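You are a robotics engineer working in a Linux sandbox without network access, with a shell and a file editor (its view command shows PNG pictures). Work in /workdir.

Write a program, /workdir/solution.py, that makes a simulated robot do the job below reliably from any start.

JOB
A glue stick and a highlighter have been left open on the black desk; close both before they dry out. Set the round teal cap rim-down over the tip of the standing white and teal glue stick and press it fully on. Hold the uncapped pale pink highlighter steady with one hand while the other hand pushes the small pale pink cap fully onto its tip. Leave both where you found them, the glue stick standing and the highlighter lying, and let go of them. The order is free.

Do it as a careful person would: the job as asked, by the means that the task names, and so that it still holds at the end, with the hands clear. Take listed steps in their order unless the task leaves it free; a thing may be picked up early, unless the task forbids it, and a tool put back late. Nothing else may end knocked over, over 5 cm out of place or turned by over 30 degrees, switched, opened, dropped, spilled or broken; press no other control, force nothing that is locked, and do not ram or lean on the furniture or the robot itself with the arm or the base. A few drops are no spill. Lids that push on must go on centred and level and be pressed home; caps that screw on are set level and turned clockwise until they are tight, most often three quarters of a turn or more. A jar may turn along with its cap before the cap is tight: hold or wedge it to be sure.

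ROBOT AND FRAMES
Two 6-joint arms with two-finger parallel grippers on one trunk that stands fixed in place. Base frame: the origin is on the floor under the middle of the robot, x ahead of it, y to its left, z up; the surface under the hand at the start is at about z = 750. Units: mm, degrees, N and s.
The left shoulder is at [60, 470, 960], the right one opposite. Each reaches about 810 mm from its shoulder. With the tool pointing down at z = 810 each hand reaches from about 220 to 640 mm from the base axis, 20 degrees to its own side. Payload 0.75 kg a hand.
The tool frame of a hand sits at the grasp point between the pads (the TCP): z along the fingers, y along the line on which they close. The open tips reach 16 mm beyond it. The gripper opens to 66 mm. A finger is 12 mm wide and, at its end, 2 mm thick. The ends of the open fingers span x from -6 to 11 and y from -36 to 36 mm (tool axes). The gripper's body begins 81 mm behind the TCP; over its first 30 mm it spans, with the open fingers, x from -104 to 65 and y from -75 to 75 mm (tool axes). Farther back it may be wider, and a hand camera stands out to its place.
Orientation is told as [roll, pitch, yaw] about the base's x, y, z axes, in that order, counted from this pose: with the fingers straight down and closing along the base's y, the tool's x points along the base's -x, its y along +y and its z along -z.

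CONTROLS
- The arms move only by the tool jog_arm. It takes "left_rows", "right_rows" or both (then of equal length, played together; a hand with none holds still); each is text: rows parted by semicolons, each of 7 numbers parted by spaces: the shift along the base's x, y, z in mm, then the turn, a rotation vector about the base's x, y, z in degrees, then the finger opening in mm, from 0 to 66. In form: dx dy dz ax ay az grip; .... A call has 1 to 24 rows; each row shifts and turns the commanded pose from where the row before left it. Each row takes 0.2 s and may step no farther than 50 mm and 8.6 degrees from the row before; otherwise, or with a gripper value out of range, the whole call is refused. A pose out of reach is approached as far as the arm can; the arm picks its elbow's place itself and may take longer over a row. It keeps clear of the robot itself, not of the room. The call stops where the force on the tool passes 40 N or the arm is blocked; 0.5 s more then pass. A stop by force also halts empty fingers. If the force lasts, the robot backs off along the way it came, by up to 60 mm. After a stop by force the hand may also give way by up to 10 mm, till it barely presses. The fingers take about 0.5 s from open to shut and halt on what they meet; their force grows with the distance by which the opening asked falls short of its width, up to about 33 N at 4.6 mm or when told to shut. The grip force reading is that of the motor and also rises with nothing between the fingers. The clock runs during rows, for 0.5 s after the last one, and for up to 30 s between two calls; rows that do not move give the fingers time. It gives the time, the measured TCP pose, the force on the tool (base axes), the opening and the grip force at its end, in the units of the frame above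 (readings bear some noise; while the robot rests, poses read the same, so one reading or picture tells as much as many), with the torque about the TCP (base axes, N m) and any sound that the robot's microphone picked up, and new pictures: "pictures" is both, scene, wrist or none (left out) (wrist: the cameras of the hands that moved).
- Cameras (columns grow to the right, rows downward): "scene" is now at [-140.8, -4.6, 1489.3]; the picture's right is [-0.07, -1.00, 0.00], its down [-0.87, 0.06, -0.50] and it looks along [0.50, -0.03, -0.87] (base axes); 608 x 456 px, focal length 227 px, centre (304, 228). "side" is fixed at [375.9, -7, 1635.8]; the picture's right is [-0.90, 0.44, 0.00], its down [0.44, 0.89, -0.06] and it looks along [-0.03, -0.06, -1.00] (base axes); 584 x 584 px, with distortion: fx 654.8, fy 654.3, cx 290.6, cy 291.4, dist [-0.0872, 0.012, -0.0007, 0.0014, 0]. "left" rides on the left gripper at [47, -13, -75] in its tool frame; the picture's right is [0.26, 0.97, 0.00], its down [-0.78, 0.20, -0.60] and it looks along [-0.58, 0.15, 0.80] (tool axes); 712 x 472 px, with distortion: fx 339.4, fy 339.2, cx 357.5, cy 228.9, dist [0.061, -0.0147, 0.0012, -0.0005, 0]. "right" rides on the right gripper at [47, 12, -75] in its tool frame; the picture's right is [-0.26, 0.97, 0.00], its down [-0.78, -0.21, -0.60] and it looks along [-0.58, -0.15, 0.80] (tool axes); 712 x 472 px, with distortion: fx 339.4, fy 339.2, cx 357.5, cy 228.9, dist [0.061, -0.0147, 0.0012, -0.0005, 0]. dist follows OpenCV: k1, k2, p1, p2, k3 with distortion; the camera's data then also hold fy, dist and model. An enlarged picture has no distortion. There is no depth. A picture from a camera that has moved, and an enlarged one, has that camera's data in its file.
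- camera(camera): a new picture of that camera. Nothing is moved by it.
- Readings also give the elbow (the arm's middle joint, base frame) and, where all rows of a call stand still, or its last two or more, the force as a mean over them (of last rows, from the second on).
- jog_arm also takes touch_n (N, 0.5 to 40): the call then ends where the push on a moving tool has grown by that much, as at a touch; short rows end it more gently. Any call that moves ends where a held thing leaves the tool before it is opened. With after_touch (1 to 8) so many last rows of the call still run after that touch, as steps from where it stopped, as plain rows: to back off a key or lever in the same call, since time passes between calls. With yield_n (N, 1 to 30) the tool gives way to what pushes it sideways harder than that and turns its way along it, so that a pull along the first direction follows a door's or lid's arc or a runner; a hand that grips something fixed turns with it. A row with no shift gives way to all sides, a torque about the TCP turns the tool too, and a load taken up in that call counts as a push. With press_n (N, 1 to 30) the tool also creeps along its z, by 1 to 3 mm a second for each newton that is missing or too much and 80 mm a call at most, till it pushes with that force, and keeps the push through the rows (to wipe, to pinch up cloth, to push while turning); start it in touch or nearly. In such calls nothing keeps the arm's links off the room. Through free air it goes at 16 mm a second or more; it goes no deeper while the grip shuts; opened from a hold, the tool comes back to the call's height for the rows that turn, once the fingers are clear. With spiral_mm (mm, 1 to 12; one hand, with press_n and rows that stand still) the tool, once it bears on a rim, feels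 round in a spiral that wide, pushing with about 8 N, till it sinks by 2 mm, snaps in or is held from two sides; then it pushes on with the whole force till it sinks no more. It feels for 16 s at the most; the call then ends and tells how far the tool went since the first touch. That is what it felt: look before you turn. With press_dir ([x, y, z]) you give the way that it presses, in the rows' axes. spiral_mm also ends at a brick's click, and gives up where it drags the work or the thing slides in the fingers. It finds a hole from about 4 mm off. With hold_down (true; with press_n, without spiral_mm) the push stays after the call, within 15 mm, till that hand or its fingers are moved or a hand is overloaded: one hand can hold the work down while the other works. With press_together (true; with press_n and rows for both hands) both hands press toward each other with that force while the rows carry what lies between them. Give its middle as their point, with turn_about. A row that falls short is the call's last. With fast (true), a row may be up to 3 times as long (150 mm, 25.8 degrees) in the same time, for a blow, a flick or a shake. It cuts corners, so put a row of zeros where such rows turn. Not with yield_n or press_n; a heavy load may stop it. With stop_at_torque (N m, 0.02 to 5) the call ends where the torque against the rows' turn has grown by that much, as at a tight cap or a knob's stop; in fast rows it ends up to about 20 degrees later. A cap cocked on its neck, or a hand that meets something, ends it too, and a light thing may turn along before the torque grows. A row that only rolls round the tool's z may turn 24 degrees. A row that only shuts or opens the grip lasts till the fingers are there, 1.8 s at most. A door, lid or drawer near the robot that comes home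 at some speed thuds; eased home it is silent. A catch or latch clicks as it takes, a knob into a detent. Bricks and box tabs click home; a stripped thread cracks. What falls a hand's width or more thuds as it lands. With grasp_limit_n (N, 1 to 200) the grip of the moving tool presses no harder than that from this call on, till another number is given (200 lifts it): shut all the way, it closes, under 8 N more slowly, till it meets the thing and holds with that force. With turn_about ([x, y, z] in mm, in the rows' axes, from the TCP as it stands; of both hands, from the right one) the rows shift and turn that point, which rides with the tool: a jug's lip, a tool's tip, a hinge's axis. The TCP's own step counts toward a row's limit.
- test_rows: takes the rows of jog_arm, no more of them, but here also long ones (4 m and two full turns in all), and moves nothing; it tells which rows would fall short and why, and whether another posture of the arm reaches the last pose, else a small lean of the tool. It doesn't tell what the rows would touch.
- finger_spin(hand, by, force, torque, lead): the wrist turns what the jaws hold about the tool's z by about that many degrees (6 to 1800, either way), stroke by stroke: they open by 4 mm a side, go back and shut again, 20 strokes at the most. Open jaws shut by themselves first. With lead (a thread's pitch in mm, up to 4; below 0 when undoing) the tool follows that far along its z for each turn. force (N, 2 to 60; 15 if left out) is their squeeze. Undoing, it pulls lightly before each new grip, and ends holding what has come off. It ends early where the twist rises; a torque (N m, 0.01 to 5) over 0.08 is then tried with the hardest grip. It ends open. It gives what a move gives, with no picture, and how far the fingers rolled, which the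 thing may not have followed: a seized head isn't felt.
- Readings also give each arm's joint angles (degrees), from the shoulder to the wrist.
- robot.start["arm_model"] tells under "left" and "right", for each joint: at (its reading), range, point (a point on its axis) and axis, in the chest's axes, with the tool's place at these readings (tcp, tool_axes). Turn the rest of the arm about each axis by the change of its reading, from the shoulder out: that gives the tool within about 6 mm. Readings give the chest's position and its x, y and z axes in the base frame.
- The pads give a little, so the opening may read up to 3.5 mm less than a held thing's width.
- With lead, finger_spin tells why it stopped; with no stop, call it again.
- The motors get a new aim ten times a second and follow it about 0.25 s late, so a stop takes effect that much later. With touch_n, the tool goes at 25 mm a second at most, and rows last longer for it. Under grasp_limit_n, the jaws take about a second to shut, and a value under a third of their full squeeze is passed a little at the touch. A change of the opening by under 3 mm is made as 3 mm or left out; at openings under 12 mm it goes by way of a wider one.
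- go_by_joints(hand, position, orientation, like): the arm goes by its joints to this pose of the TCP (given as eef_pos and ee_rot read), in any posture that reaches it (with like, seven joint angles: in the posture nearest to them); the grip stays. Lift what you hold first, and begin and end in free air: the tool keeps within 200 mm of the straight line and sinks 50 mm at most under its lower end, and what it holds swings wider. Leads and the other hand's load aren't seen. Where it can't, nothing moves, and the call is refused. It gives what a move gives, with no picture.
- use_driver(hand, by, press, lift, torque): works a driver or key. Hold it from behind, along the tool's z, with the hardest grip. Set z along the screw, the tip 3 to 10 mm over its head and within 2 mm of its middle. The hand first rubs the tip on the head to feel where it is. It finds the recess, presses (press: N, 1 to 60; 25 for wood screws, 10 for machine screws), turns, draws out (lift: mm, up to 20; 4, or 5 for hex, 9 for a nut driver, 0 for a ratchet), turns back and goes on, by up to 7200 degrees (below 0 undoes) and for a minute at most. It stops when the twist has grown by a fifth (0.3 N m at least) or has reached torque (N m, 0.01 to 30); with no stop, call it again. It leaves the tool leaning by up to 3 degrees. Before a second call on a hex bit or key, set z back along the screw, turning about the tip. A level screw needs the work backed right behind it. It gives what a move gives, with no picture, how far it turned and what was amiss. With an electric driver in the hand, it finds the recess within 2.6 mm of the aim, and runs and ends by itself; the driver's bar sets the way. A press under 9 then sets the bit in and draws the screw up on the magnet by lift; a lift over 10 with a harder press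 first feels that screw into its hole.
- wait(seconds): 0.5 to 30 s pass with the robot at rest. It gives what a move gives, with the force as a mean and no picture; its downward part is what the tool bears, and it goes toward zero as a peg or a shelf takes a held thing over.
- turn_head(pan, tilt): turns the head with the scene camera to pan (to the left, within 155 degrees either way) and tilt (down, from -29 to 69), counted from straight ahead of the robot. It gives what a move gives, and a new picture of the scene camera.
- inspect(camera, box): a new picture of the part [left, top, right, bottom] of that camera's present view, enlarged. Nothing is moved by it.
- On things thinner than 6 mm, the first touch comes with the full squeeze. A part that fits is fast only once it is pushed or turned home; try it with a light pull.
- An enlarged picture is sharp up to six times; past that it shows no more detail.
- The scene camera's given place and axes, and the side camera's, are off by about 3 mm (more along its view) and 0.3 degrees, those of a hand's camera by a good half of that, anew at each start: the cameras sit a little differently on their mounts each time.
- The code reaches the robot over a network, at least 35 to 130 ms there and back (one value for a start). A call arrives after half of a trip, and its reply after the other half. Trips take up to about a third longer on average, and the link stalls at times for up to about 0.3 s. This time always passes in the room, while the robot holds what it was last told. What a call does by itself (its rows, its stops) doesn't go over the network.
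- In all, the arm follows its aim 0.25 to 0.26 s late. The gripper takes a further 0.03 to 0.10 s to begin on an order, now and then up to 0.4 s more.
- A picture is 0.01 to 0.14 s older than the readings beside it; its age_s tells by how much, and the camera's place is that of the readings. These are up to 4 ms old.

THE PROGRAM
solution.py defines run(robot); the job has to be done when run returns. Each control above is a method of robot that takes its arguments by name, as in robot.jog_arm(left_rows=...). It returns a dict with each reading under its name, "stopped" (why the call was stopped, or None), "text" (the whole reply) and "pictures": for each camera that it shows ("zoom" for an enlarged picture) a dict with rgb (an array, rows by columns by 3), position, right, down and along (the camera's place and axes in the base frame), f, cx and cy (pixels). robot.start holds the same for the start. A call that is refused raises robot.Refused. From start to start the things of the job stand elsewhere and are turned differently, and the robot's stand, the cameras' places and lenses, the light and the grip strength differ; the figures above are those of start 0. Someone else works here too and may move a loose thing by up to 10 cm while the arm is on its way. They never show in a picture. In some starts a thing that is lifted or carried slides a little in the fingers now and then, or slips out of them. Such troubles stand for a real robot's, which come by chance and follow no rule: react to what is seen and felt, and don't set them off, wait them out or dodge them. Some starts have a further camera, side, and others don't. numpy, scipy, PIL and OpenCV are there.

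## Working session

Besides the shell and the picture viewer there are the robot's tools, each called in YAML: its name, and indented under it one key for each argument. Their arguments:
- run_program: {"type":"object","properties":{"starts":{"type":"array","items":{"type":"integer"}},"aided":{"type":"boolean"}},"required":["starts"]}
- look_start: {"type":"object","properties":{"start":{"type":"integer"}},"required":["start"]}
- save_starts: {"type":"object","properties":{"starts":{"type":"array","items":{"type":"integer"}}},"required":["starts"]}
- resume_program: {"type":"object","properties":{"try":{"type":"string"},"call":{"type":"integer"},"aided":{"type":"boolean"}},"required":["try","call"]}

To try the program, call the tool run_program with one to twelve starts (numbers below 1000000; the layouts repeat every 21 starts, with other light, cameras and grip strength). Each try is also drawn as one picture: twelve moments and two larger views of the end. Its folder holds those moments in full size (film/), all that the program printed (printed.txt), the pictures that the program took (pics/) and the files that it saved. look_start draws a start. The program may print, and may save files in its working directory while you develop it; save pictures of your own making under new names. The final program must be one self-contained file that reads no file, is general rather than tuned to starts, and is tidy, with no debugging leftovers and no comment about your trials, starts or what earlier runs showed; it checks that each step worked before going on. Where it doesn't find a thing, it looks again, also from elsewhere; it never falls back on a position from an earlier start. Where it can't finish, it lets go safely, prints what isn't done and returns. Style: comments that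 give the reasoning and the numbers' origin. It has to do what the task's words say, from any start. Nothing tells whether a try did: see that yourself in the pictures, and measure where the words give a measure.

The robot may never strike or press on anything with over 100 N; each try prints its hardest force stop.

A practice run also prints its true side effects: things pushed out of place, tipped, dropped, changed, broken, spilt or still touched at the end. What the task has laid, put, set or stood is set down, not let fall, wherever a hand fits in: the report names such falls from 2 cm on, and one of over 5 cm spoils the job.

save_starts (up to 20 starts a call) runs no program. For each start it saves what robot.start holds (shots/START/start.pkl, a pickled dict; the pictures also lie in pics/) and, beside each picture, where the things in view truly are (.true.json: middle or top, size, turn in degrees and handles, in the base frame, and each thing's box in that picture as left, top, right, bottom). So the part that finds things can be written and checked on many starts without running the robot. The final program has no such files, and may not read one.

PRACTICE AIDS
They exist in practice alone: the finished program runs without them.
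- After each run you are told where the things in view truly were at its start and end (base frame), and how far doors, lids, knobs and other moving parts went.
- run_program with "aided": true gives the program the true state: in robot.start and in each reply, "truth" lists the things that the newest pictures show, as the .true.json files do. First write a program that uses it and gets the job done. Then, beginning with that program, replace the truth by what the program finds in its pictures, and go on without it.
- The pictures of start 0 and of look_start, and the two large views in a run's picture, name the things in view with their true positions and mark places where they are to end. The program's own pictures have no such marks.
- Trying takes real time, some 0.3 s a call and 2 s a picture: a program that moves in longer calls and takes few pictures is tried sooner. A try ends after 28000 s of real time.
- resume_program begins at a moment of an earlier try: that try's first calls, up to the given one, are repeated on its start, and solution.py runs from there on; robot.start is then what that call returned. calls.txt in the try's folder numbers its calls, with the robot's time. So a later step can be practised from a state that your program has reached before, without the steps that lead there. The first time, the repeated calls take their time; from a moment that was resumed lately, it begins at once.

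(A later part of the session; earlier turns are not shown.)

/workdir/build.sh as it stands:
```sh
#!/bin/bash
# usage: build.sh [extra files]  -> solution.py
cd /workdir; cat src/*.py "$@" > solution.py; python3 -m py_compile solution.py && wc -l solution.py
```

```bash
cd /workdir; cat src/50_plan.py src/55_desk.py src/60_moves.py
```

```text
# ---------------------------------------------------------------- choosing grasps and ways

SAFE = 35.0      # mm of room before a hand has seen its work: 5 degrees on the joints come to that
NO_PLAN = np.inf, None


def skin(shape, T):
    """Points, some 6 mm apart, on the sides of a thing at pose T."""
    a = np.arange(16) * np.pi / 8
    ring = np.c_[np.cos(a), np.sin(a), 0 * a]
    ring *= shape.radius / (1 if shape.is_round else abs(ring).max(1, keepdims=True))
    return apply(T, np.vstack([ring + UP * z for z in np.linspace(shape.z0, shape.z1, int(shape.z1 - shape.z0) // 6)]))


def backed(T, mm):
    return nudge(T, -mm * T[:3, 2])


class Bulk:
    """The convex pieces of a hand with its fingers so far apart, and of what it holds."""

    def __init__(self, gap, shape=None, place=None):
        pieces = HAND + fingers(gap) + ([apply(place, shape.bounds)] if shape else [])
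        self.corners, self.pieces = np.vstack(pieces), pieces
        self.planes = [ConvexHull(piece).equations for piece in pieces]

    def room(self, T, others, working=True):
        """The least distance to these points, the plate and the desk, which fingers at work may touch."""
        corners = apply(T, self.corners[:8 * len(HAND)] if working else self.corners)
        least = (corners[:, 2] - np.where(corners[:, 0] < PLATE[-1, 0] + SAFE, PLATE[-1, 2], DESK)).min()
        p = apply(inv(T), others)
        return min((p @ e[:, :3].T + e[:, 3]).max(1).min(initial=least) for e in self.planes)

    def skin(self, T):
        return apply(T, np.vstack([piece[np.array(np.triu_indices(len(piece)))].mean(0) for piece in self.pieces]))


def strain(arm, q):
    """How ill a posture suits fine work. Friction swamps a stretched arm; a straight wrist whirls."""
    if (q < arm.range[:, 0] + 2 * OFFSET_SPREAD).any() or (q > arm.range[:, 1] - 2 * OFFSET_SPREAD).any():
        return np.inf
    stretched, straight = max(0, 65 - q[ELBOW]) / 10, max(0, 25 - abs(q[WRIST_BEND])) / 8
    return stretched ** 2 + straight ** 2 + (q[3] / 70) ** 2 + (q[5] / 150) ** 2


def rate(arm, first, last, bulk, others):
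    """The cost of working straight from one pose to another, and the posture to begin in."""
    room = min(bulk.room(T, others) for T in line(first, last, 20))
    best = NO_PLAN
    for q in arm.postures(last) if room > 3 else []:
        begin, miss = arm.solve(first, q)
        cost = strain(arm, q) + strain(arm, begin) / 3 + abs(q - begin).max() / 40 + (max(0, 30 - room) / 8) ** 2
        if miss < 0.5 and cost < best[0]:
            best = cost, begin
    return best


def cheapest(plans, what):
    """Of (cost, ...) tuples the one that costs least, without its cost."""
    best = min(plans, key=lambda plan: plan[0], default=NO_PLAN)
    if best[0] == np.inf:
        raise Trouble(f"there is no safe way to {what}")
    return best[1:]


def best_few(plans, count):
    return sorted((plan for plan in plans if plan[0] < np.inf), key=lambda plan: plan[0])[:count]


def spins(shape):
    """The turns about its axis after which a thing looks the same."""
    return [pose(axes=rot(UP * k)) for k in range(0, 360, 15 if shape.is_round else 90)]


def standing(shape, headings=range(0, 90, 15)):
    return [pose(UP * (DESK - shape.z0), rot(UP * k)) for k in ([0] if shape.is_round else headings)]


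def lying(shape, headings):
    axes = [rot(UP * k) @ rot([0, 90, 0]) for k in headings]
    return [pose(UP * (DESK + shape.radius) - R @ shape.middle, R) for R in axes]


def grasp(thing, T, spin, lean):
    """The tool's pose in the frame of a thing at T, `lean` degrees off its axis, clear of the desk.

    The camera is on the side of the rim or the tail, where it will see the cap go on.
    """
    R = leaning(0, lean)
    G = spin @ pose(UP * thing.hold - R @ [3, 0, 5], R)      # the pads' middle, 11 mm from the tips
    steep = -(T @ G)[2, 2]
    short = DESK + 2 - apply(T @ G, np.vstack(fingers(thing.opening)))[:, 2].min()
    return backed(G, max(short, 0) / steep) if steep > 0.55 and short < 8 * steep else None


def best_pick(arm, thing, T, lean, others):
    """The best grasp with this lean on a thing at T: cost, grasp, first posture, how far back that is."""
    bulk, best = Bulk(thing.opening), (np.inf, None, None, None)
    for G in (grasp(thing, T, spin, lean) for spin in spins(thing.shape)):
        if G is not None:
            far = next((mm for mm in (100, 130, 160) if bulk.room(backed(T @ G, mm), others) > SAFE), 190)
            cost, q = rate(arm, backed(T @ G, far), T @ G, bulk, others)
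            if cost < best[0]:
                best = cost, G, q, far
    return best


def over(base, seat, place, height, back=0.0):
    """The tool's pose that has a cap's rim so high over its seat, and so far back from it."""
    T = base @ nudge(seat, UP * height) @ inv(place)
    return nudge(T, -back * unit(T[:3, 2] * [1, 1, 0]))


def best_mate(arm, cap, place, base, T, others, seats=None):
    """Of the ways to bring a cap onto a base at pose T the best: cost, first posture, seat."""
    bulk, tip = Bulk(cap.opening, cap.shape, place), base.shape.z1 - base.seat
    seats = [nudge(spin, UP * base.seat) for spin in seats or spins(cap.shape)]
    return min(((*rate(arm, over(T, seat, place, tip + 25, 75), over(T, seat, place, 0), bulk, others), seat)
                for seat in seats), key=lambda option: option[0])


def best_set_down(arm, thing, place, targets, others):
    """Of these (cost, pose) targets the best to set a thing down at: cost, first posture, pose."""
    bulk, best = Bulk(thing.opening, thing.shape, place), (np.inf, None, None)
    for extra, T in best_few(targets, len(targets)):
        goal = T @ inv(place)
        if extra < best[0] and abs(goal[2, 1]) < 0.3:      # askew, one finger would meet the desk first
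            cost, q = rate(arm, nudge(goal, 40 * UP), goal, bulk, others)
            if cost + extra < best[0]:
                best = cost + extra, q, T
    return best


# ---------------------------------------------------------------- finding the things on the desk

AREA = box((190, 700), (-330, 260), (DESK,))      # the part of the desk that either hand can reach


def grid(mm):
    low, high = AREA.min(0), AREA.max(0)
    return box(np.arange(low[0], high[0], mm), np.arange(low[1], high[1], mm), (0,))


class Desk(World):
    """Searches the desk, and remembers where each thing was found."""

    def __init__(self, robot):
        super().__init__(robot)
        self.home, self.overview = {}, None

    def find(self, camera, view, thing, poses):
        """Searches a wide picture for a thing, and checks what looks like it in an enlarged one."""
        for T in search(view, thing.shape, poses, grid(3), self.solids(camera, thing)):
            self.put(thing, T, [4, 4, 0.3, 0.1, 0.1, 10])
            if self.look(camera, [thing], least=0.7):
                return True
        thing.place = None
        return False

    def seek(self, camera, view, thing):
        """Finds a thing the way it should stand or lie, or else fallen over."""
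        headings = np.arange(0, 360, 5 if thing is self.pen else 15)
        if thing.shape is CLOSED_PEN:      # its ends look alike: it points much as it did
            headings = heading(self.home[thing][:3, 2]) + np.arange(-90, 90, 5)
        flat = lying(thing.shape, headings)
        if not self.find(camera, view, thing, flat if thing is self.pen else standing(thing.shape)):
            return thing is not self.pen and self.find(camera, view, thing, flat)
        if not thing.taken:
            self.home[thing] = thing.T
        return True

    def survey(self, things):
        """Finds these things anew: with the head's camera, and what that misses with the hands'."""
        for thing in things:
            thing.place = None
        self.head_lens = self.robot.turn_head(pan=0, tilt=52)["pictures"]["scene"]
        self.overview = view = self.picture("scene", AREA, 0)
        for camera in ("scene", "left", "right"):
            if camera != "scene" and any(thing.place is None for thing in things):
                for thing in things:      # those that are found show how this hand truly stands
                    if thing.place is not None:
                        self.look(camera, [thing])
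                view = self.picture(camera, AREA, 0)
            for thing in things:
                if thing.place is None:
                    self.seek(camera, view, thing)

    def watch(self):
        """Checks that nothing was moved. A hand's camera could not tell that from its own error."""
        for thing in self.things:
            if thing.place is not None and not thing.holder and not self.look("scene", [thing]):
                was, P = thing.T, self.P.copy()
                found = self.seek("scene", self.picture("scene", AREA, 0), thing)
                if found and np.linalg.norm(apply(thing.T - was, thing.shape.middle)) > 10:
                    raise Trouble(f"the {thing.name} has been moved")
                thing.place, self.P = was, P      # an arm hides it

    def bare_spots(self):
        """Places with the desk in sight for 60 mm all round, and what each costs.

        In shadow the floor looks like the desk, so they keep near the line of the things' own places.
        """
        spots, view = grid(35), self.overview
        homes = np.array([apply(T, thing.shape.middle) * [1, 1, 0] for thing, T in self.home.items()])
        across = np.cross(UP, np.linalg.svd(homes - homes.mean(0))[2][0])
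        aside = abs((spots - homes.mean(0)) @ across)
        near = (aside < 75) & (np.linalg.norm(spots[:, None] - homes, axis=2).min(1) < 140)
        to_camera = inv(view.T)
        around = apply(to_camera, spots[:, None] + box(*[range(-60, 61, 8)] * 2, (DESK,)))
        dark = sample(view.light < 1.5 * view.dark, view.pixels(around)).mean(1) > 0.8
        plate = hidden(apply(to_camera, spots + DESK * UP), [ConvexHull(apply(to_camera, PLATE)).equations])
        good = near & dark & ~plate
        return list(zip((aside[good] / 50) ** 2, spots[good]))


# ---------------------------------------------------------------- taking and setting down

class Hands(Desk):
    """The moves that the job is made of."""

    def others(self, *leave_out, arm=None):
        """Points on what a hand must keep clear of: the things, and the hand that is not `arm`."""
        points = [skin(thing.shape, thing.T) for thing in self.things
                  if thing.place is not None and thing not in leave_out]
        points += [Bulk(other.gap).skin(other.T) for other in self.arms.values() if arm not in (None, other)]
        return np.vstack(points + [np.zeros((0, 3))])

    def travel(self, arm, q):
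        """Goes to a posture by the joints, no higher than it takes to clear everything."""
        bulk = Bulk(arm.gap, arm.load.shape, arm.load.place) if arm.load else Bulk(arm.gap)
        others = self.others(arm.load, arm=arm)
        here, lifts = arm.q + arm.offset, range(0, 260, 20)
        starts, ends = ([arm.solve(nudge(arm.forward(p)[0], mm * UP), p)[0] for mm in lifts] for p in (here, q))
        for i, j in sorted(itertools.product(range(len(lifts)), repeat=2), key=lambda k: k[0] ** 2 + k[1] ** 2):
            way = arm.way(starts[i], ends[j], 20)
            if all(bulk.room(arm.forward(p)[0], others, working=False) > SAFE for p in way):
                break
        if i:
            arm.go(arm.forward(starts[i])[0], 15, 15, tries=2)
        arm.swing_to(ends[j])

    def approach(self, arm, q):
        """Travels to where a piece of work begins, and sees that nothing was moved meanwhile."""
        self.travel(arm, q)
        self.watch()

    def park(self, arm):
        """Takes an empty hand up and aside, out of the head camera's view of the desk."""
        side = np.sign(arm.shoulder[1])
        T = pose([300, 330 * side, 1000], leaning(-30 * side, 10))
        if np.linalg.norm(np.r_[between(arm.T, T)]) > 50:
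            self.travel(arm, min(arm.postures(T), key=lambda q: strain(arm, q)))

    def stand_by(self, arm):
        """Holds a cap low over bare desk, far from the highlighter. If it slips, it is not lost."""
        cap, work = arm.load, self.home[self.pen][:3, 3] * [1, 1, 0]
        targets = [(extra + max(0, 350 - np.linalg.norm(spot - work)) / 8,
                    nudge(standing(cap.shape, [heading(spot - arm.shoulder)])[0], spot) @ spin)
                   for extra, spot in self.bare_spots() for spin in spins(cap.shape)]
        q, _ = cheapest([best_set_down(arm, cap, cap.place, targets, self.others(cap))], "stand by")
        self.travel(arm, q)
        arm.go(arm.forward(q)[0], 15, 15, tries=1)

    def sight(self, arm, thing, anew=False):
        """Finds a thing with a hand's camera. After a long way the arm may be farther off than thought."""
        for _ in range(2):
            if thing in self.look(arm.hand, [arm.load, thing] if arm.load else [thing]):
                return
            if anew:
                self.doubt_arm(arm)
        raise Trouble(f"the {thing.name} is not where it was")

    def pick(self, arm, thing, G, q, far):
        """Comes in along the fingers' line, looking at every half of the way, and takes hold."""
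        arm.grip(thing.opening)
        self.approach(arm, q)
        for back in np.geomspace(far, 28, 3 + (far > 130)):
            arm.go(backed(thing.T @ G, back), 5 if back == far else 1.5)
            self.sight(arm, thing, back == far)
        for _ in range(2):
            arm.go(thing.T @ G, 1.2, 6, tries=3)
            self.look(arm.hand, [thing])
            if np.linalg.norm(between(arm.T, thing.T @ G)[0]) < 2.5:
                break
        arm.grip(0)
        if not -4.5 < arm.gap - 2 * thing.shape.radius < 1:      # the pads give by up to 3.5 mm
            raise Trouble(f"the {arm.hand} hand missed the {thing.name}")
        thing.taken = thing.T, arm.offset
        self.change_frame(thing, arm)
        self.loosen(thing, [0.5, 2, 0.7, 2, 1, 2])      # closing fingers centre and square it
        self.look(arm.hand, [thing])

    def lower(self, arm, T):
        """Brings the load to pose T on the desk, whose height shows when the hand stops following."""
        self.loosen(arm.load, SLIP / 5)
        self.look(arm.hand, [arm.load])
        goal = T @ inv(arm.load.place)
        arm.go(nudge(goal, 20 * UP), 2, 15)
        for height in range(15, -30, -5):
            before = arm.T[2, 3]
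            arm.follow([nudge(goal, height * UP)])
            # Friction alone holds a hand up to 7 mm over its aim.
            if arm.T[2, 3] > max(goal[2, 3] + height + 8, before - 2):
                break
        arm.follow([nudge(goal, (arm.T[2, 3] - goal[2, 3] - 3) * UP)])

    def let_go(self, arm):
        """Opens the fingers and draws them back the way they point."""
        thing = arm.load
        self.change_frame(thing, None)
        arm.grip(thing.opening)
        arm.go(backed(arm.T, 50), mm=10, tries=1)

    def set_down(self, arm, targets, offset=None):
        """Sets the load down at the best target. `offset` is the arm's, if it has been there before."""
        thing = arm.load
        q, T = cheapest([best_set_down(arm, thing, thing.place, targets, self.others(thing))],
                        f"set the {thing.name} down")
        self.approach(arm, q)
        if offset is not None:
            arm.offset = offset
        self.lower(arm, T)
        self.let_go(arm)

    def put_back(self, arm):
        """Sets the load down where it was taken from, or just beside that if there is no room."""
        T, offset = arm.load.taken
        shifts = box(*[(-20, -10, 0, 10, 20)] * 2, (0,))
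        self.set_down(arm, [(np.linalg.norm(shift) / 3, nudge(T, shift)) for shift in shifts], offset)

    def best_move(self, thing, targets):
        """The best way to move a thing to one of these (cost, pose) targets: cost, and what `move` takes."""
        targets = [(extra, T @ spin) for extra, T in targets for spin in spins(thing.shape)]
        others, best = self.others(thing), (np.inf,)
        for arm, lean in itertools.product(self.arms.values(), range(30, 151, 15)):
            cost, *way = best_pick(arm, thing, thing.T, lean, others)
            if cost < best[0]:
                cost += best_set_down(arm, thing, inv(way[0]), targets, others)[0]
                best = min(best, (cost, arm, thing, way, targets), key=lambda plan: plan[0])
        return best

    def move(self, arm, thing, way, targets):
        self.pick(arm, thing, *way)
        self.set_down(arm, targets)
```

```bash
cd /workdir; cat src/70_job.py; ./build.sh dev_run.py
```

```text
# ---------------------------------------------------------------- the job

CAP_LEANS = (25, 33, 41, 50, 60, 75)      # steeper, the arms fall short; flatter, their wrists are straight
PEN_LEANS = (90, 82, 98)
TRIES = 8


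class Job(Hands):
    def __init__(self, robot):
        super().__init__(robot)
        self.caps = {self.stick: self.teal_cap, self.pen: self.pink_cap}
        self.closed = set()

    def need(self, *things):
        for thing in things:
            if thing.place is None:
                raise Trouble(f"the {thing.name} is nowhere to be seen")

    def cap_on(self, arm, base, seats=None):
        """Brings the cap in this hand over its base, feels it on and presses it home."""
        cap, tip = arm.load, base.shape.z1 - base.seat
        q, seat = cheapest([best_mate(arm, cap, cap.place, base, base.T, self.others(cap, base), seats)],
                           f"bring the {cap.name} to the {base.name}")

        def aim(height, back=0.0, aside=(0, 0, 0)):
            return over(base.T, nudge(seat, aside), cap.place, height, back)

        def rim(cameras=(arm.hand,)):
            """Where the cap's rim is from its seat. A touch may have moved the base a little."""
            near = np.vstack([apply(cap.T, cap.shape.bounds), apply(base.T @ seat, box((-9, 9), (-9, 9), (-25, tip)))])
            self.loosen(base, [0.2, 0.2, 0.1, 0.15, 0.15, 0.1])
            for camera in cameras:
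                self.look(camera, [cap, base], near)
            return apply(inv(base.T), cap.T[:3, 3]) - seat[:3, 3]

        cameras = (arm.hand, base.holder.hand) if base.holder else (arm.hand,)
        self.approach(arm, q)
        for height, back in ((25, 75), (18, 25)):
            self.loosen(cap, SLIP / 5)
            arm.go(aim(tip + height, back), 3, 15)
            self.sight(arm, base, back > 50)
        height, arm.heard_snap = tip + 5, False
        for peck in range(25):
            # The fit is some 0.7 mm wide. If the cap keeps catching, the pictures are off by more
            # than that: try round about, in a widening spiral.
            aside = rot(UP * 137 * peck) @ [0.35 * np.sqrt(max(0, peck - 5)), 0, 0]
            for _ in range(4):
                arm.go(aim(height + 4, aside=aside), 0.7, 8, tries=2)
                at = rim(cameras)
                if np.linalg.norm((at - aside)[:2]) < 1:
                    break
            sag, heights = arm.sag, [np.inf, np.inf, np.inf, at[2]]
            while heights[-1] > 3 and heights[-4] - heights[-1] > 2 and not arm.heard_snap:
                arm.go(aim(max(heights[-1] - 4, 0), aside=aside), tries=1)
                heights.append(rim()[2])
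            height = heights[-1]
            if height <= 3 or arm.heard_snap:
                break
            arm.sag = sag
            arm.follow([nudge(arm.T, 5 * base.T[:3, 2])])
        else:
            raise Trouble(f"the {cap.name} does not go onto the {base.name}")
        for newtons in (5, 9, 13, 17, 21, 25, 29):
            if arm.heard_snap:
                break
            arm.follow([aim(0)] * 2, -newtons * base.T[:3, 2])
            height = rim()[2]
        if not arm.heard_snap:
            raise Trouble(f"the {cap.name} does not snap home")
        arm.follow([aim(0)])
        self.closed.add(base)
        base.shape = CLOSED_STICK if base is self.stick else CLOSED_PEN
        self.let_go(arm)
        cap.place = None

    def ease(self, cap, arms, cost):
        """Moves a cap to where one of these arms takes it well, if it costs too much where it is."""
        if cost < 9:
            return False
        targets, others = [], self.others(cap)
        for arm, (extra, spot) in itertools.product(arms, self.bare_spots()):
            way = [heading(arm.shoulder - spot)]
            # Standing is better, but a cap that is rim up can only be laid down.
            for worse, T, lean in ((0, standing(cap.shape, way)[0], 33), (3, lying(cap.shape, way)[0], 50)):
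                T = nudge(T, spot)
                targets.append((extra + worse + best_pick(arm, cap, T, lean, others)[0], T))
        better, *move = self.best_move(cap, targets)
        if better + 2 < cost:
            self.move(*move)
        return better + 2 < cost

    def close_glue(self):
        cap, stick = self.teal_cap, self.stick
        self.need(cap, stick)
        plans = [NO_PLAN]
        for arm, lean in itertools.product(self.arms.values(), CAP_LEANS):
            cost, G, *way = best_pick(arm, cap, cap.T, lean, self.others(cap))
            if cost < np.inf:
                cost += best_mate(arm, cap, inv(G), stick, stick.T, self.others(cap, stick))[0]
                plans.append((cost, arm, G, *way))
        if self.ease(cap, self.arms.values(), min(plan[0] for plan in plans)):
            return
        arm, *way = cheapest(plans, "take the teal cap")
        self.pick(arm, cap, *way)
        self.cap_on(arm, stick)

    def stand_plans(self, holder, capper, pen_place, cap_place):
        """Ways to hold the highlighter upright on the desk, with the cap coming at it from the side."""
        pen, cap = self.pen, self.pink_cap
        others, bulk = self.others(pen, cap, arm=holder), Bulk(12, pen.shape, pen_place)
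        facing = heading(inv(pen_place)[:3, 2])      # the fingers' direction in the highlighter's frame
        stands = []
        for (extra, spot), turn in itertools.product(self.bare_spots(), (0, -20, 20)):
            T = nudge(standing(pen.shape, [heading(spot - holder.shoulder) + turn - facing])[0], spot)
            goal = T @ inv(pen_place)
            cost, q = rate(holder, nudge(goal, 40 * UP), goal, bulk, others)
            # At the stand the hand is not guided by sight, so it wants the full room.
            stands.append((cost + extra + (max(0, SAFE + 15 - bulk.room(goal, others)) / 10) ** 2, q, T))
        across = [spin for spin in spins(cap.shape)
                  if abs(np.cos(np.radians(heading((spin @ inv(cap_place))[:3, 2]) - facing))) < 0.7]
        return [(cost + best_mate(capper, cap, cap_place, pen, T, self.others(pen, cap), across)[0], q, T, across)
                for cost, q, T in best_few(stands, 25)]

    def close_highlighter(self):
        cap, pen = self.pink_cap, self.pen
        self.need(cap, pen)
        # The highlighter, taken from above, is the harder to reach: that settles which hand does what.
        holder, *pen_way = cheapest([(cost, arm, *way) for arm in self.arms.values() for lean in PEN_LEANS
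                                     for cost, *way in [best_pick(arm, pen, pen.T, lean, self.others(pen, cap))]],
                                    "take the highlighter")
        capper, = set(self.arms.values()) - {holder}
        picks = [best_pick(capper, cap, cap.T, lean, self.others(cap)) for lean in CAP_LEANS]
        if self.ease(cap, [capper], min(pick[0] for pick in picks)):
            return
        cap_way = cheapest([(cost + plan[0], G, *way) for cost, G, *way in best_few(picks, 3)
                            for plan in self.stand_plans(holder, capper, inv(pen_way[0]), inv(G))], "take the pink cap")
        self.pick(capper, cap, *cap_way)
        self.stand_by(capper)
        self.pick(holder, pen, *pen_way)
        q, T, across = cheapest(self.stand_plans(holder, capper, pen.place, cap.place), "stand the highlighter up")
        self.approach(holder, q)
        self.look("scene", [pen])
        self.lower(holder, T)
        self.cap_on(capper, pen, across)
        self.park(capper)
        self.put_back(holder)

    def astray(self, thing):
        """Whether a thing has fallen over or away from where it was found."""
        if thing.place is None or thing not in self.home:
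            return False
        home = self.home[thing]
        return np.linalg.norm(thing.T[:3, 3] - home[:3, 3]) > 35 or angle(thing.T[:3, 2], home[:3, 2]) > 20

    def bring_home(self, thing):
        self.move(*cheapest([self.best_move(thing, [(0, self.home[thing])])], f"bring the {thing.name} back"))

    def recover(self):
        """Lets go safely: the hands put back what they hold, the highlighter first, and stand aside."""
        for _ in range(3):
            try:
                for arm in self.arms.values():
                    if not arm.load and arm.opening == 0:
                        arm.grip(45)
                    if not arm.load:
                        self.park(arm)
                    elif self.pen.holder not in (None, arm):
                        self.stand_by(arm)
                for arm in sorted(self.arms.values(), key=lambda arm: arm.load is not self.pen):
                    if arm.load:
                        self.put_back(arm)
                        self.park(arm)
                return
            except Trouble as trouble:
                print(f"While letting go: {trouble}.")

    def faults(self):
        """What is still to do, each with the step that does it."""
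        stick, pen = self.stick, self.pen
        checks = [(self.astray(stick), "the glue stick does not stand in its place", lambda: self.bring_home(stick)),
                  (stick not in self.closed, "the glue stick is not closed", self.close_glue),
                  (pen not in self.closed, "the highlighter is not closed", self.close_highlighter),
                  (self.astray(pen), "the highlighter does not lie in its place", lambda: self.bring_home(pen))]
        return {fault: step for holds, fault, step in checks if holds}

    def work(self):
        """Looks at the desk, does the first step that is open, and looks again."""
        tried = []
        for _ in range(4 * TRIES):
            try:
                for arm in self.arms.values():
                    self.park(arm)
                self.survey([thing for thing in self.things
                             if not thing.holder and thing not in map(self.caps.get, self.closed)])
                fault = next((fault for fault in self.faults() if tried.count(fault) < TRIES), None)
                if fault is None:
                    break
                tried.append(fault)
                self.faults()[fault]()
            except Trouble as trouble:
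                print(f"Beginning anew: {trouble}.")
                self.recover()
        for fault in self.faults():
            print(f"Not done: {fault}.")


def run(robot):
    Job(robot).work()
1379 solution.py
```

run_program:
  starts: [7,8,9,10]
  aided: true

```text
start 7: the program ran to its end; ended at 311 s after 264 calls; force stops 0; side effects: none; picture: runs/022_start7/film.png
truly, at the start (base frame, mm): glue stick middle [396.0, -3.0, 791.0], turned -84.0 degrees; highlighter middle [258.0, -81.0, 756.0], turned -45.0 degrees; highlighter cap middle [311.0, -71.0, 768.0], turned -135.0 degrees; glue stick cap middle [417.0, 78.0, 767.0], turned -135.0 degrees; bead bracelet middle [450.0, -200.0, 755.0], turned -135.0 degrees; reading sticker middle [504.0, -158.0, 750.0], turned -135.0 degrees; flower ruler middle [442.0, -266.0, 751.0], turned -134.0 degrees; review notepad middle [372.0, -305.0, 752.0], turned -134.0 degrees; blossom note pack middle [556.0, -105.0, 751.0], turned -135.0 degrees; bouquet sticker middle [502.0, -241.0, 750.0], turned -135.0 degrees; library card sticker middle [542.0, -203.0, 750.0], turned -135.0 degrees; coffee sticker middle [599.0, -146.0, 751.0], turned -135.0 degrees; dark rose sticker middle [470.0, -349.0, 750.0], turned -135.0 degrees; potion sticker middle [596.0, -220.0, 750.0], turned -135.0 degrees; chilli sticker sheet middle [296.0, -395.0, 750.0], its own corners [[275.0, -289.0, 750.0], [189.0, -377.0, 751.0], [318.0, -501.0, 750.0], [404.0, -413.0, 750.0]], 100% lying open; cushion sticker middle [441.0, -387.0, 750.0], turned -135.0 degrees
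truly, at the end (base frame, mm): glue stick middle [397.0, -3.0, 791.0], turned -85.0 degrees; highlighter middle [258.0, -81.0, 756.0], turned -45.0 degrees; chilli sticker sheet middle [296.0, -395.0, 750.0], its own corners [[275.0, -289.0, 750.0], [189.0, -377.0, 751.0], [318.0, -501.0, 750.0], [404.0, -413.0, 750.0]], 100% lying open; review notepad middle [372.0, -305.0, 752.0], turned -134.0 degrees; tube cap middle [281.0, -457.0, 764.0], turned 42.0 degrees; hand cream tube middle [318.0, -499.0, 760.0], turned 42.0 degrees; cushion sticker middle [441.0, -387.0, 750.0], turned -135.0 degrees; flower ruler middle [442.0, -266.0, 751.0], turned -134.0 degrees; eye patch sachet middle [201.0, -463.0, 754.0], turned -130.0 degrees; dark rose sticker middle [470.0, -349.0, 750.0], turned -135.0 degrees; bead bracelet middle [450.0, -200.0, 755.0], turned -135.0 degrees; tweezer arm middle [468.0, -443.0, 754.0], turned to -0.0 degrees (shut 0.0, open 3.0); tweezers middle [469.0, -449.0, 751.0], turned -42.0 degrees; rose bookmark middle [459.0, -469.0, 751.0], its own corners [[415.0, -401.0, 751.0], [387.0, -431.0, 750.0], [503.0, -536.0, 750.0], [530.0, -506.0, 750.0]], 100% lying open; index tab pack middle [416.0, -520.0, 751.0], turned -136.0 degrees; lip mask sachet middle [288.0, -549.0, 752.0], turned -134.0 degrees
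truly, parts that move: tweezer arm turns from 0 (shut) to 3 (open) degrees: -0 at the start, -0 to -0 on the way, -0 at the end
#112 Beginning anew: the pink cap has been moved.
#131 Beginning anew: the pink cap has been moved.
#152 Beginning anew: the pink cap has been moved.
#171 Beginning anew: the pink cap has been moved.
#192 Beginning anew: the pink cap has been moved.
#214 Beginning anew: the pink cap has been moved.
#235 Beginning anew: the pink cap has been moved.
#257 Beginning anew: the pink cap has been moved.
#264 Not done: the highlighter is not closed.
real 522s cpu 174s

start 8: the program ran to its end; ended at 445 s after 451 calls; force stops 0; side effects: none; picture: runs/022_start8/film.png
truly, at the start (base frame, mm): glue stick middle [436.0, -18.0, 791.0], turned 130.0 degrees; highlighter middle [364.0, -116.0, 756.0], turned -45.0 degrees; glue stick cap middle [523.0, 43.0, 767.0], turned -135.0 degrees; highlighter cap middle [417.0, -106.0, 768.0], turned -135.0 degrees; review notepad middle [479.0, -340.0, 752.0], turned -134.0 degrees; bead bracelet middle [556.0, -236.0, 755.0], turned -135.0 degrees; flower ruler middle [548.0, -302.0, 751.0], turned -134.0 degrees; blossom note pack middle [662.0, -140.0, 751.0], turned -135.0 degrees; chilli sticker sheet middle [402.0, -430.0, 750.0], its own corners [[381.0, -324.0, 750.0], [295.0, -413.0, 751.0], [424.0, -537.0, 750.0], [510.0, -448.0, 750.0]], 100% lying open; reading sticker middle [610.0, -193.0, 750.0], turned -135.0 degrees
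truly, at the end (base frame, mm): glue stick middle [441.0, -25.0, 791.0], turned -74.0 degrees; highlighter middle [362.0, -117.0, 756.0], turned -44.0 degrees; chilli sticker sheet middle [402.0, -430.0, 750.0], its own corners [[381.0, -324.0, 750.0], [295.0, -413.0, 751.0], [424.0, -537.0, 750.0], [510.0, -448.0, 750.0]], 100% lying open; tube cap middle [387.0, -492.0, 764.0], turned 42.0 degrees; eye patch sachet middle [307.0, -498.0, 754.0], turned -130.0 degrees; review notepad middle [479.0, -340.0, 752.0], turned -134.0 degrees; hand cream tube middle [424.0, -534.0, 760.0], turned 42.0 degrees; flower ruler middle [548.0, -302.0, 751.0], turned -134.0 degrees; face mask sachet middle [251.0, -568.0, 751.0], turned -133.0 degrees; cushion sticker middle [547.0, -422.0, 750.0], turned -135.0 degrees; bead bracelet middle [556.0, -236.0, 755.0], turned -135.0 degrees; glue stick cap middle [441.0, -25.0, 830.0], turned 30.0 degrees; lip mask sachet middle [394.0, -584.0, 752.0], turned -134.0 degrees; dark rose sticker middle [576.0, -384.0, 750.0], turned -135.0 degrees; highlighter cap middle [412.0, -65.0, 756.0], turned 136.0 degrees; index tab pack middle [522.0, -556.0, 751.0], turned -136.0 degrees
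#104 Beginning anew: the pink cap is not where it was.
#230 Beginning anew: the highlighter is not where it was.
#240 While letting go: the glue stick has been moved.
real 697s cpu 117s

start 9: the program ran to its end; ended at 247 s after 242 calls; force stops 0; side effects: none; picture: runs/022_start9/film.png
truly, at the start (base frame, mm): glue stick middle [531.0, -23.0, 791.0], turned -115.0 degrees; highlighter middle [329.0, -81.0, 756.0], turned -45.0 degrees; highlighter cap middle [382.0, -71.0, 768.0], turned -135.0 degrees; review notepad middle [443.0, -305.0, 752.0], turned -134.0 degrees; bead bracelet middle [520.0, -200.0, 755.0], turned -135.0 degrees; flower ruler middle [513.0, -266.0, 751.0], turned -134.0 degrees; reading sticker middle [574.0, -158.0, 750.0], turned -135.0 degrees; bouquet sticker middle [573.0, -242.0, 750.0], turned -135.0 degrees; chilli sticker sheet middle [367.0, -395.0, 750.0], its own corners [[345.0, -289.0, 750.0], [260.0, -377.0, 751.0], [389.0, -502.0, 750.0], [474.0, -413.0, 750.0]], 100% lying open; dark rose sticker middle [540.0, -349.0, 750.0], turned -135.0 degrees; library card sticker middle [612.0, -203.0, 750.0], turned -135.0 degrees; cushion sticker middle [511.0, -387.0, 750.0], turned -135.0 degrees; blossom note pack middle [626.0, -105.0, 751.0], turned -135.0 degrees; tube cap middle [351.0, -457.0, 764.0], turned 42.0 degrees; glue stick cap middle [488.0, 78.0, 767.0], turned -135.0 degrees; book coaster middle [604.0, -347.0, 752.0], turned -135.0 degrees
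truly, at the end (base frame, mm): glue stick middle [530.0, -21.0, 791.0], turned -115.0 degrees; highlighter middle [333.0, -82.0, 756.0], turned -45.0 degrees; chilli sticker sheet middle [367.0, -395.0, 750.0], its own corners [[345.0, -289.0, 750.0], [260.0, -377.0, 751.0], [389.0, -502.0, 750.0], [474.0, -413.0, 750.0]], 100% lying open; tube cap middle [351.0, -457.0, 764.0], turned 42.0 degrees; review notepad middle [443.0, -305.0, 752.0], turned -134.0 degrees; eye patch sachet middle [272.0, -463.0, 754.0], turned -130.0 degrees; hand cream tube middle [388.0, -499.0, 760.0], turned 42.0 degrees; cushion sticker middle [511.0, -387.0, 750.0], turned -135.0 degrees; flower ruler middle [513.0, -266.0, 751.0], turned -134.0 degrees; face mask sachet middle [216.0, -533.0, 751.0], turned -133.0 degrees; lip mask sachet middle [359.0, -549.0, 752.0], turned -134.0 degrees; dark rose sticker middle [540.0, -349.0, 750.0], turned -135.0 degrees; bead bracelet middle [520.0, -200.0, 755.0], turned -135.0 degrees; index tab pack middle [487.0, -520.0, 751.0], turned -136.0 degrees; tweezer arm middle [538.0, -443.0, 754.0], turned to -0.0 degrees (shut 0.0, open 3.0); tweezers middle [539.0, -449.0, 751.0], turned -42.0 degrees
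truly, parts that move: tweezer arm turns from 0 (shut) to 3 (open) degrees: -0 at the start, -0 to -0 on the way, -0 at the end; ink pad lid turns from 0 (shut) to 180 (open) degrees: 180 at the start, 180 to 180 on the way, 180 at the end
#96 Beginning anew: the pink cap has been moved.
#116 Beginning anew: the pink cap has been moved.
real 410s cpu 93s

start 10: the program ran to its end; ended at 197 s after 223 calls; force stops 0; side effects: none; picture: runs/022_start10/film.png
truly, at the start (base frame, mm): glue stick middle [393.0, 37.0, 791.0], turned -98.0 degrees; highlighter middle [364.0, -116.0, 756.0], turned -45.0 degrees; highlighter cap middle [417.0, -106.0, 768.0], turned -135.0 degrees; glue stick cap middle [523.0, 43.0, 767.0], turned -135.0 degrees; review notepad middle [479.0, -340.0, 752.0], turned -134.0 degrees; bead bracelet middle [556.0, -236.0, 755.0], turned -135.0 degrees; flower ruler middle [548.0, -302.0, 751.0], turned -134.0 degrees; chilli sticker sheet middle [402.0, -430.0, 750.0], its own corners [[381.0, -324.0, 750.0], [295.0, -413.0, 751.0], [424.0, -537.0, 750.0], [510.0, -448.0, 750.0]], 100% lying open; reading sticker middle [610.0, -193.0, 750.0], turned -135.0 degrees; bouquet sticker middle [608.0, -277.0, 750.0], turned -135.0 degrees
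truly, at the end (base frame, mm): glue stick middle [394.0, 37.0, 791.0], turned -98.0 degrees; highlighter middle [365.0, -114.0, 756.0], turned -45.0 degrees; chilli sticker sheet middle [402.0, -430.0, 750.0], its own corners [[381.0, -324.0, 750.0], [295.0, -413.0, 751.0], [424.0, -537.0, 750.0], [510.0, -448.0, 750.0]], 100% lying open; eye patch sachet middle [307.0, -498.0, 754.0], turned -130.0 degrees; tube cap middle [387.0, -492.0, 764.0], turned 42.0 degrees; review notepad middle [479.0, -340.0, 752.0], turned -134.0 degrees; hand cream tube middle [424.0, -534.0, 760.0], turned 42.0 degrees; glue stick cap middle [394.0, 37.0, 830.0], turned -156.0 degrees; face mask sachet middle [251.0, -568.0, 751.0], turned -133.0 degrees; flower ruler middle [548.0, -302.0, 751.0], turned -134.0 degrees; cushion sticker middle [547.0, -422.0, 750.0], turned -135.0 degrees; bead bracelet middle [556.0, -236.0, 755.0], turned -135.0 degrees; lip mask sachet middle [394.0, -584.0, 752.0], turned -134.0 degrees; dark rose sticker middle [576.0, -384.0, 750.0], turned -135.0 degrees; highlighter cap middle [416.0, -63.0, 756.0], turned 133.0 degrees; index tab pack middle [522.0, -556.0, 751.0], turned -136.0 degrees
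truly, parts that move: ink pad lid turns from 0 (shut) to 180 (open) degrees: 180 at the start, 180 to 180 on the way, 180 at the end
real 320s cpu 47s
```

```bash
cd /workdir; cut -c1-170 runs/022_start7/dev.txt | sed 's/  */ /g' | awk -F'[# ]' '$2>=95 && $2<=135'
```

```text
#95 l swung [ 305.5 322.3 1014.7] q [ 31.6 -19.9 120.2 -1.3 68.2 1.7] off [-1.1 -0.1 -0.4 2.1 1.3 -1.4] t 82.5
#95 > survey
#98 s glue stick ok 0.90 n263 [-2.6 -2. 1.3] [ 0.2 -1.8 -2.3] doubt [4.4 0.2] err [-1. -0.9 7.4] tilt 0
#99 s highlighter ok 0.96 n293 [ 7.1 5.6 -4.8] [-0.3 -0.1 -0. ] doubt [10.3 10. ] err [ 1. -0.1 -0. ] tilt 90
#100 s pink cap ok 0.96 n78 [-1.4 -1.3 0.2] [-0.1 0.3 0.3] doubt [ 4.4 10. ]
#100 > close_highlighter
#100 > pick left pink cap
#101 l grip 32.0 gap 31.7 0.2
#101 > travel left
#103 l swung [280.3 -32.4 864.9] q [ 71.4 31.7 86. -18.3 41. 36.7] off [-1.1 -0.1 -0.4 2.1 1.3 -1.4] t 95.5
#103 > watch
#104 s glue stick NO 0.00 n0 [0. 0. 0.] [0. 0. 0.] doubt [2.3 0.2] err [-0.3 -0.1 7.4] tilt 0
#106 s highlighter ok 0.96 n232 [-0. -0. -0.5] [-0.1 -0. 0.1] doubt [2. 0.4] err [ 0.8 -0.3 -0. ] tilt 90
#107 s pink cap NO 0.00 n0 [0. 0. 0.] [0. 0. 0.] doubt [2.1 3.3] err [ 0.4 0.2 -0.1] tilt 0
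#109 s pink cap NO 0.42 n71 [-4.3 -6.8 2.6] [0.1 6.2 7.9] doubt [ 4.6 10. ] err [386. 173. -0.1] tilt 0
#110 s pink cap NO 0.37 n71 [ 0.8 -1.5 0.7] [ 0. -2.5 -3.4] doubt [ 4.6 10. ] err [362. 149. -0.1] tilt 0
#111 s pink cap NO 0.54 n78 [ 0.6 -0.9 0.1] [-0.1 -2.7 -3.4] doubt [ 4.6 10. ] err [ 212. -250. -0.1] tilt 0
#112 s pink cap ok 0.80 n49 [-5.4 -2.2 0.7] [ 0.1 -0.2 -0.1] doubt [ 5.3 10. ] err [271.2 -32.7 -12. ] tilt 0
#112 PRINT Beginning anew: the pink cap has been moved.
#112 > recover
#112 > travel left
#114 l swung [ 305. 320.4 1010.1] q [ 31.6 -19.6 120.9 -0.7 67.3 0.9] off [-1. -0. -0.5 2.1 1.3 -1.4] t 109.6
#114 > survey
#117 s glue stick ok 0.90 n263 [-2.2 -1.9 1.6] [0.3 2.1 2.7] doubt [4.3 0.2] err [-0.9 -1. 7.4] tilt 0
#118 s highlighter ok 0.96 n293 [ 7. 5.5 -4.5] [-0.3 -0. 0. ] doubt [10.3 10. ] err [ 0.7 -0.4 -0. ] tilt 90
#119 s pink cap ok 0.96 n78 [-1.1 -1.1 0.2] [-0.1 0.4 0.5] doubt [ 4.3 10. ]
#119 > close_highlighter
#119 > pick left pink cap
#120 l grip 32.0 gap 31.7 0.0
#120 > travel left
#122 l swung [280.5 -32.9 865.1] q [ 71.2 31.7 85.8 -17.8 41.1 36.2] off [-1.1 -0. -0.5 2.1 1.3 -1.4] t 122.2
#122 > watch
#123 s glue stick NO 0.00 n0 [0. 0. 0.] [0. 0. 0.] doubt [2.1 0.2] err [-0.4 -0.5 7.4] tilt 0
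#125 s highlighter ok 0.96 n242 [ 0. 0. -0.2] [-0.1 -0. 0.1] doubt [1.8 0.4] err [ 0.6 -0.5 -0. ] tilt 90
#126 s pink cap NO 0.00 n0 [0. 0. 0.] [0. 0. 0.] doubt [1.8 3.3] err [ 0.2 0. -0.1] tilt 0
#128 s pink cap NO 0.42 n71 [-3.3 -6.7 3. ] [ 0.1 -0.2 -0.3] doubt [ 4.5 10. ] err [386. 173. -0.1] tilt 0
#129 s pink cap NO 0.34 n71 [ 3. -2.4 1.3] [0. 2.3 2.8] doubt [ 4.4 10. ] err [362. 149. -0.1] tilt 0
#130 s pink cap NO 0.00 n0 [ 1.6 -0.8 0.6] [-0. -1.9 -2.3] doubt [ 4.3 10. ] err [-70. -22. -0.1] tilt 0
#131 s pink cap ok 0.81 n47 [-8.8 -2.7 1.8] [ 0. -0. 0.] doubt [ 5.3 10. ] err [271.8 -32.5 -12. ] tilt 0
#131 PRINT Beginning anew: the pink cap has been moved.
#131 > recover
#131 > travel left
#133 l swung [ 304.8 320.7 1010.3] q [ 31.5 -19.8 121.1 -0.7 67.1 1. ] off [-1. 0. -0.6 2.1 1.4 -1.4] t 135.5
#133 > survey
```

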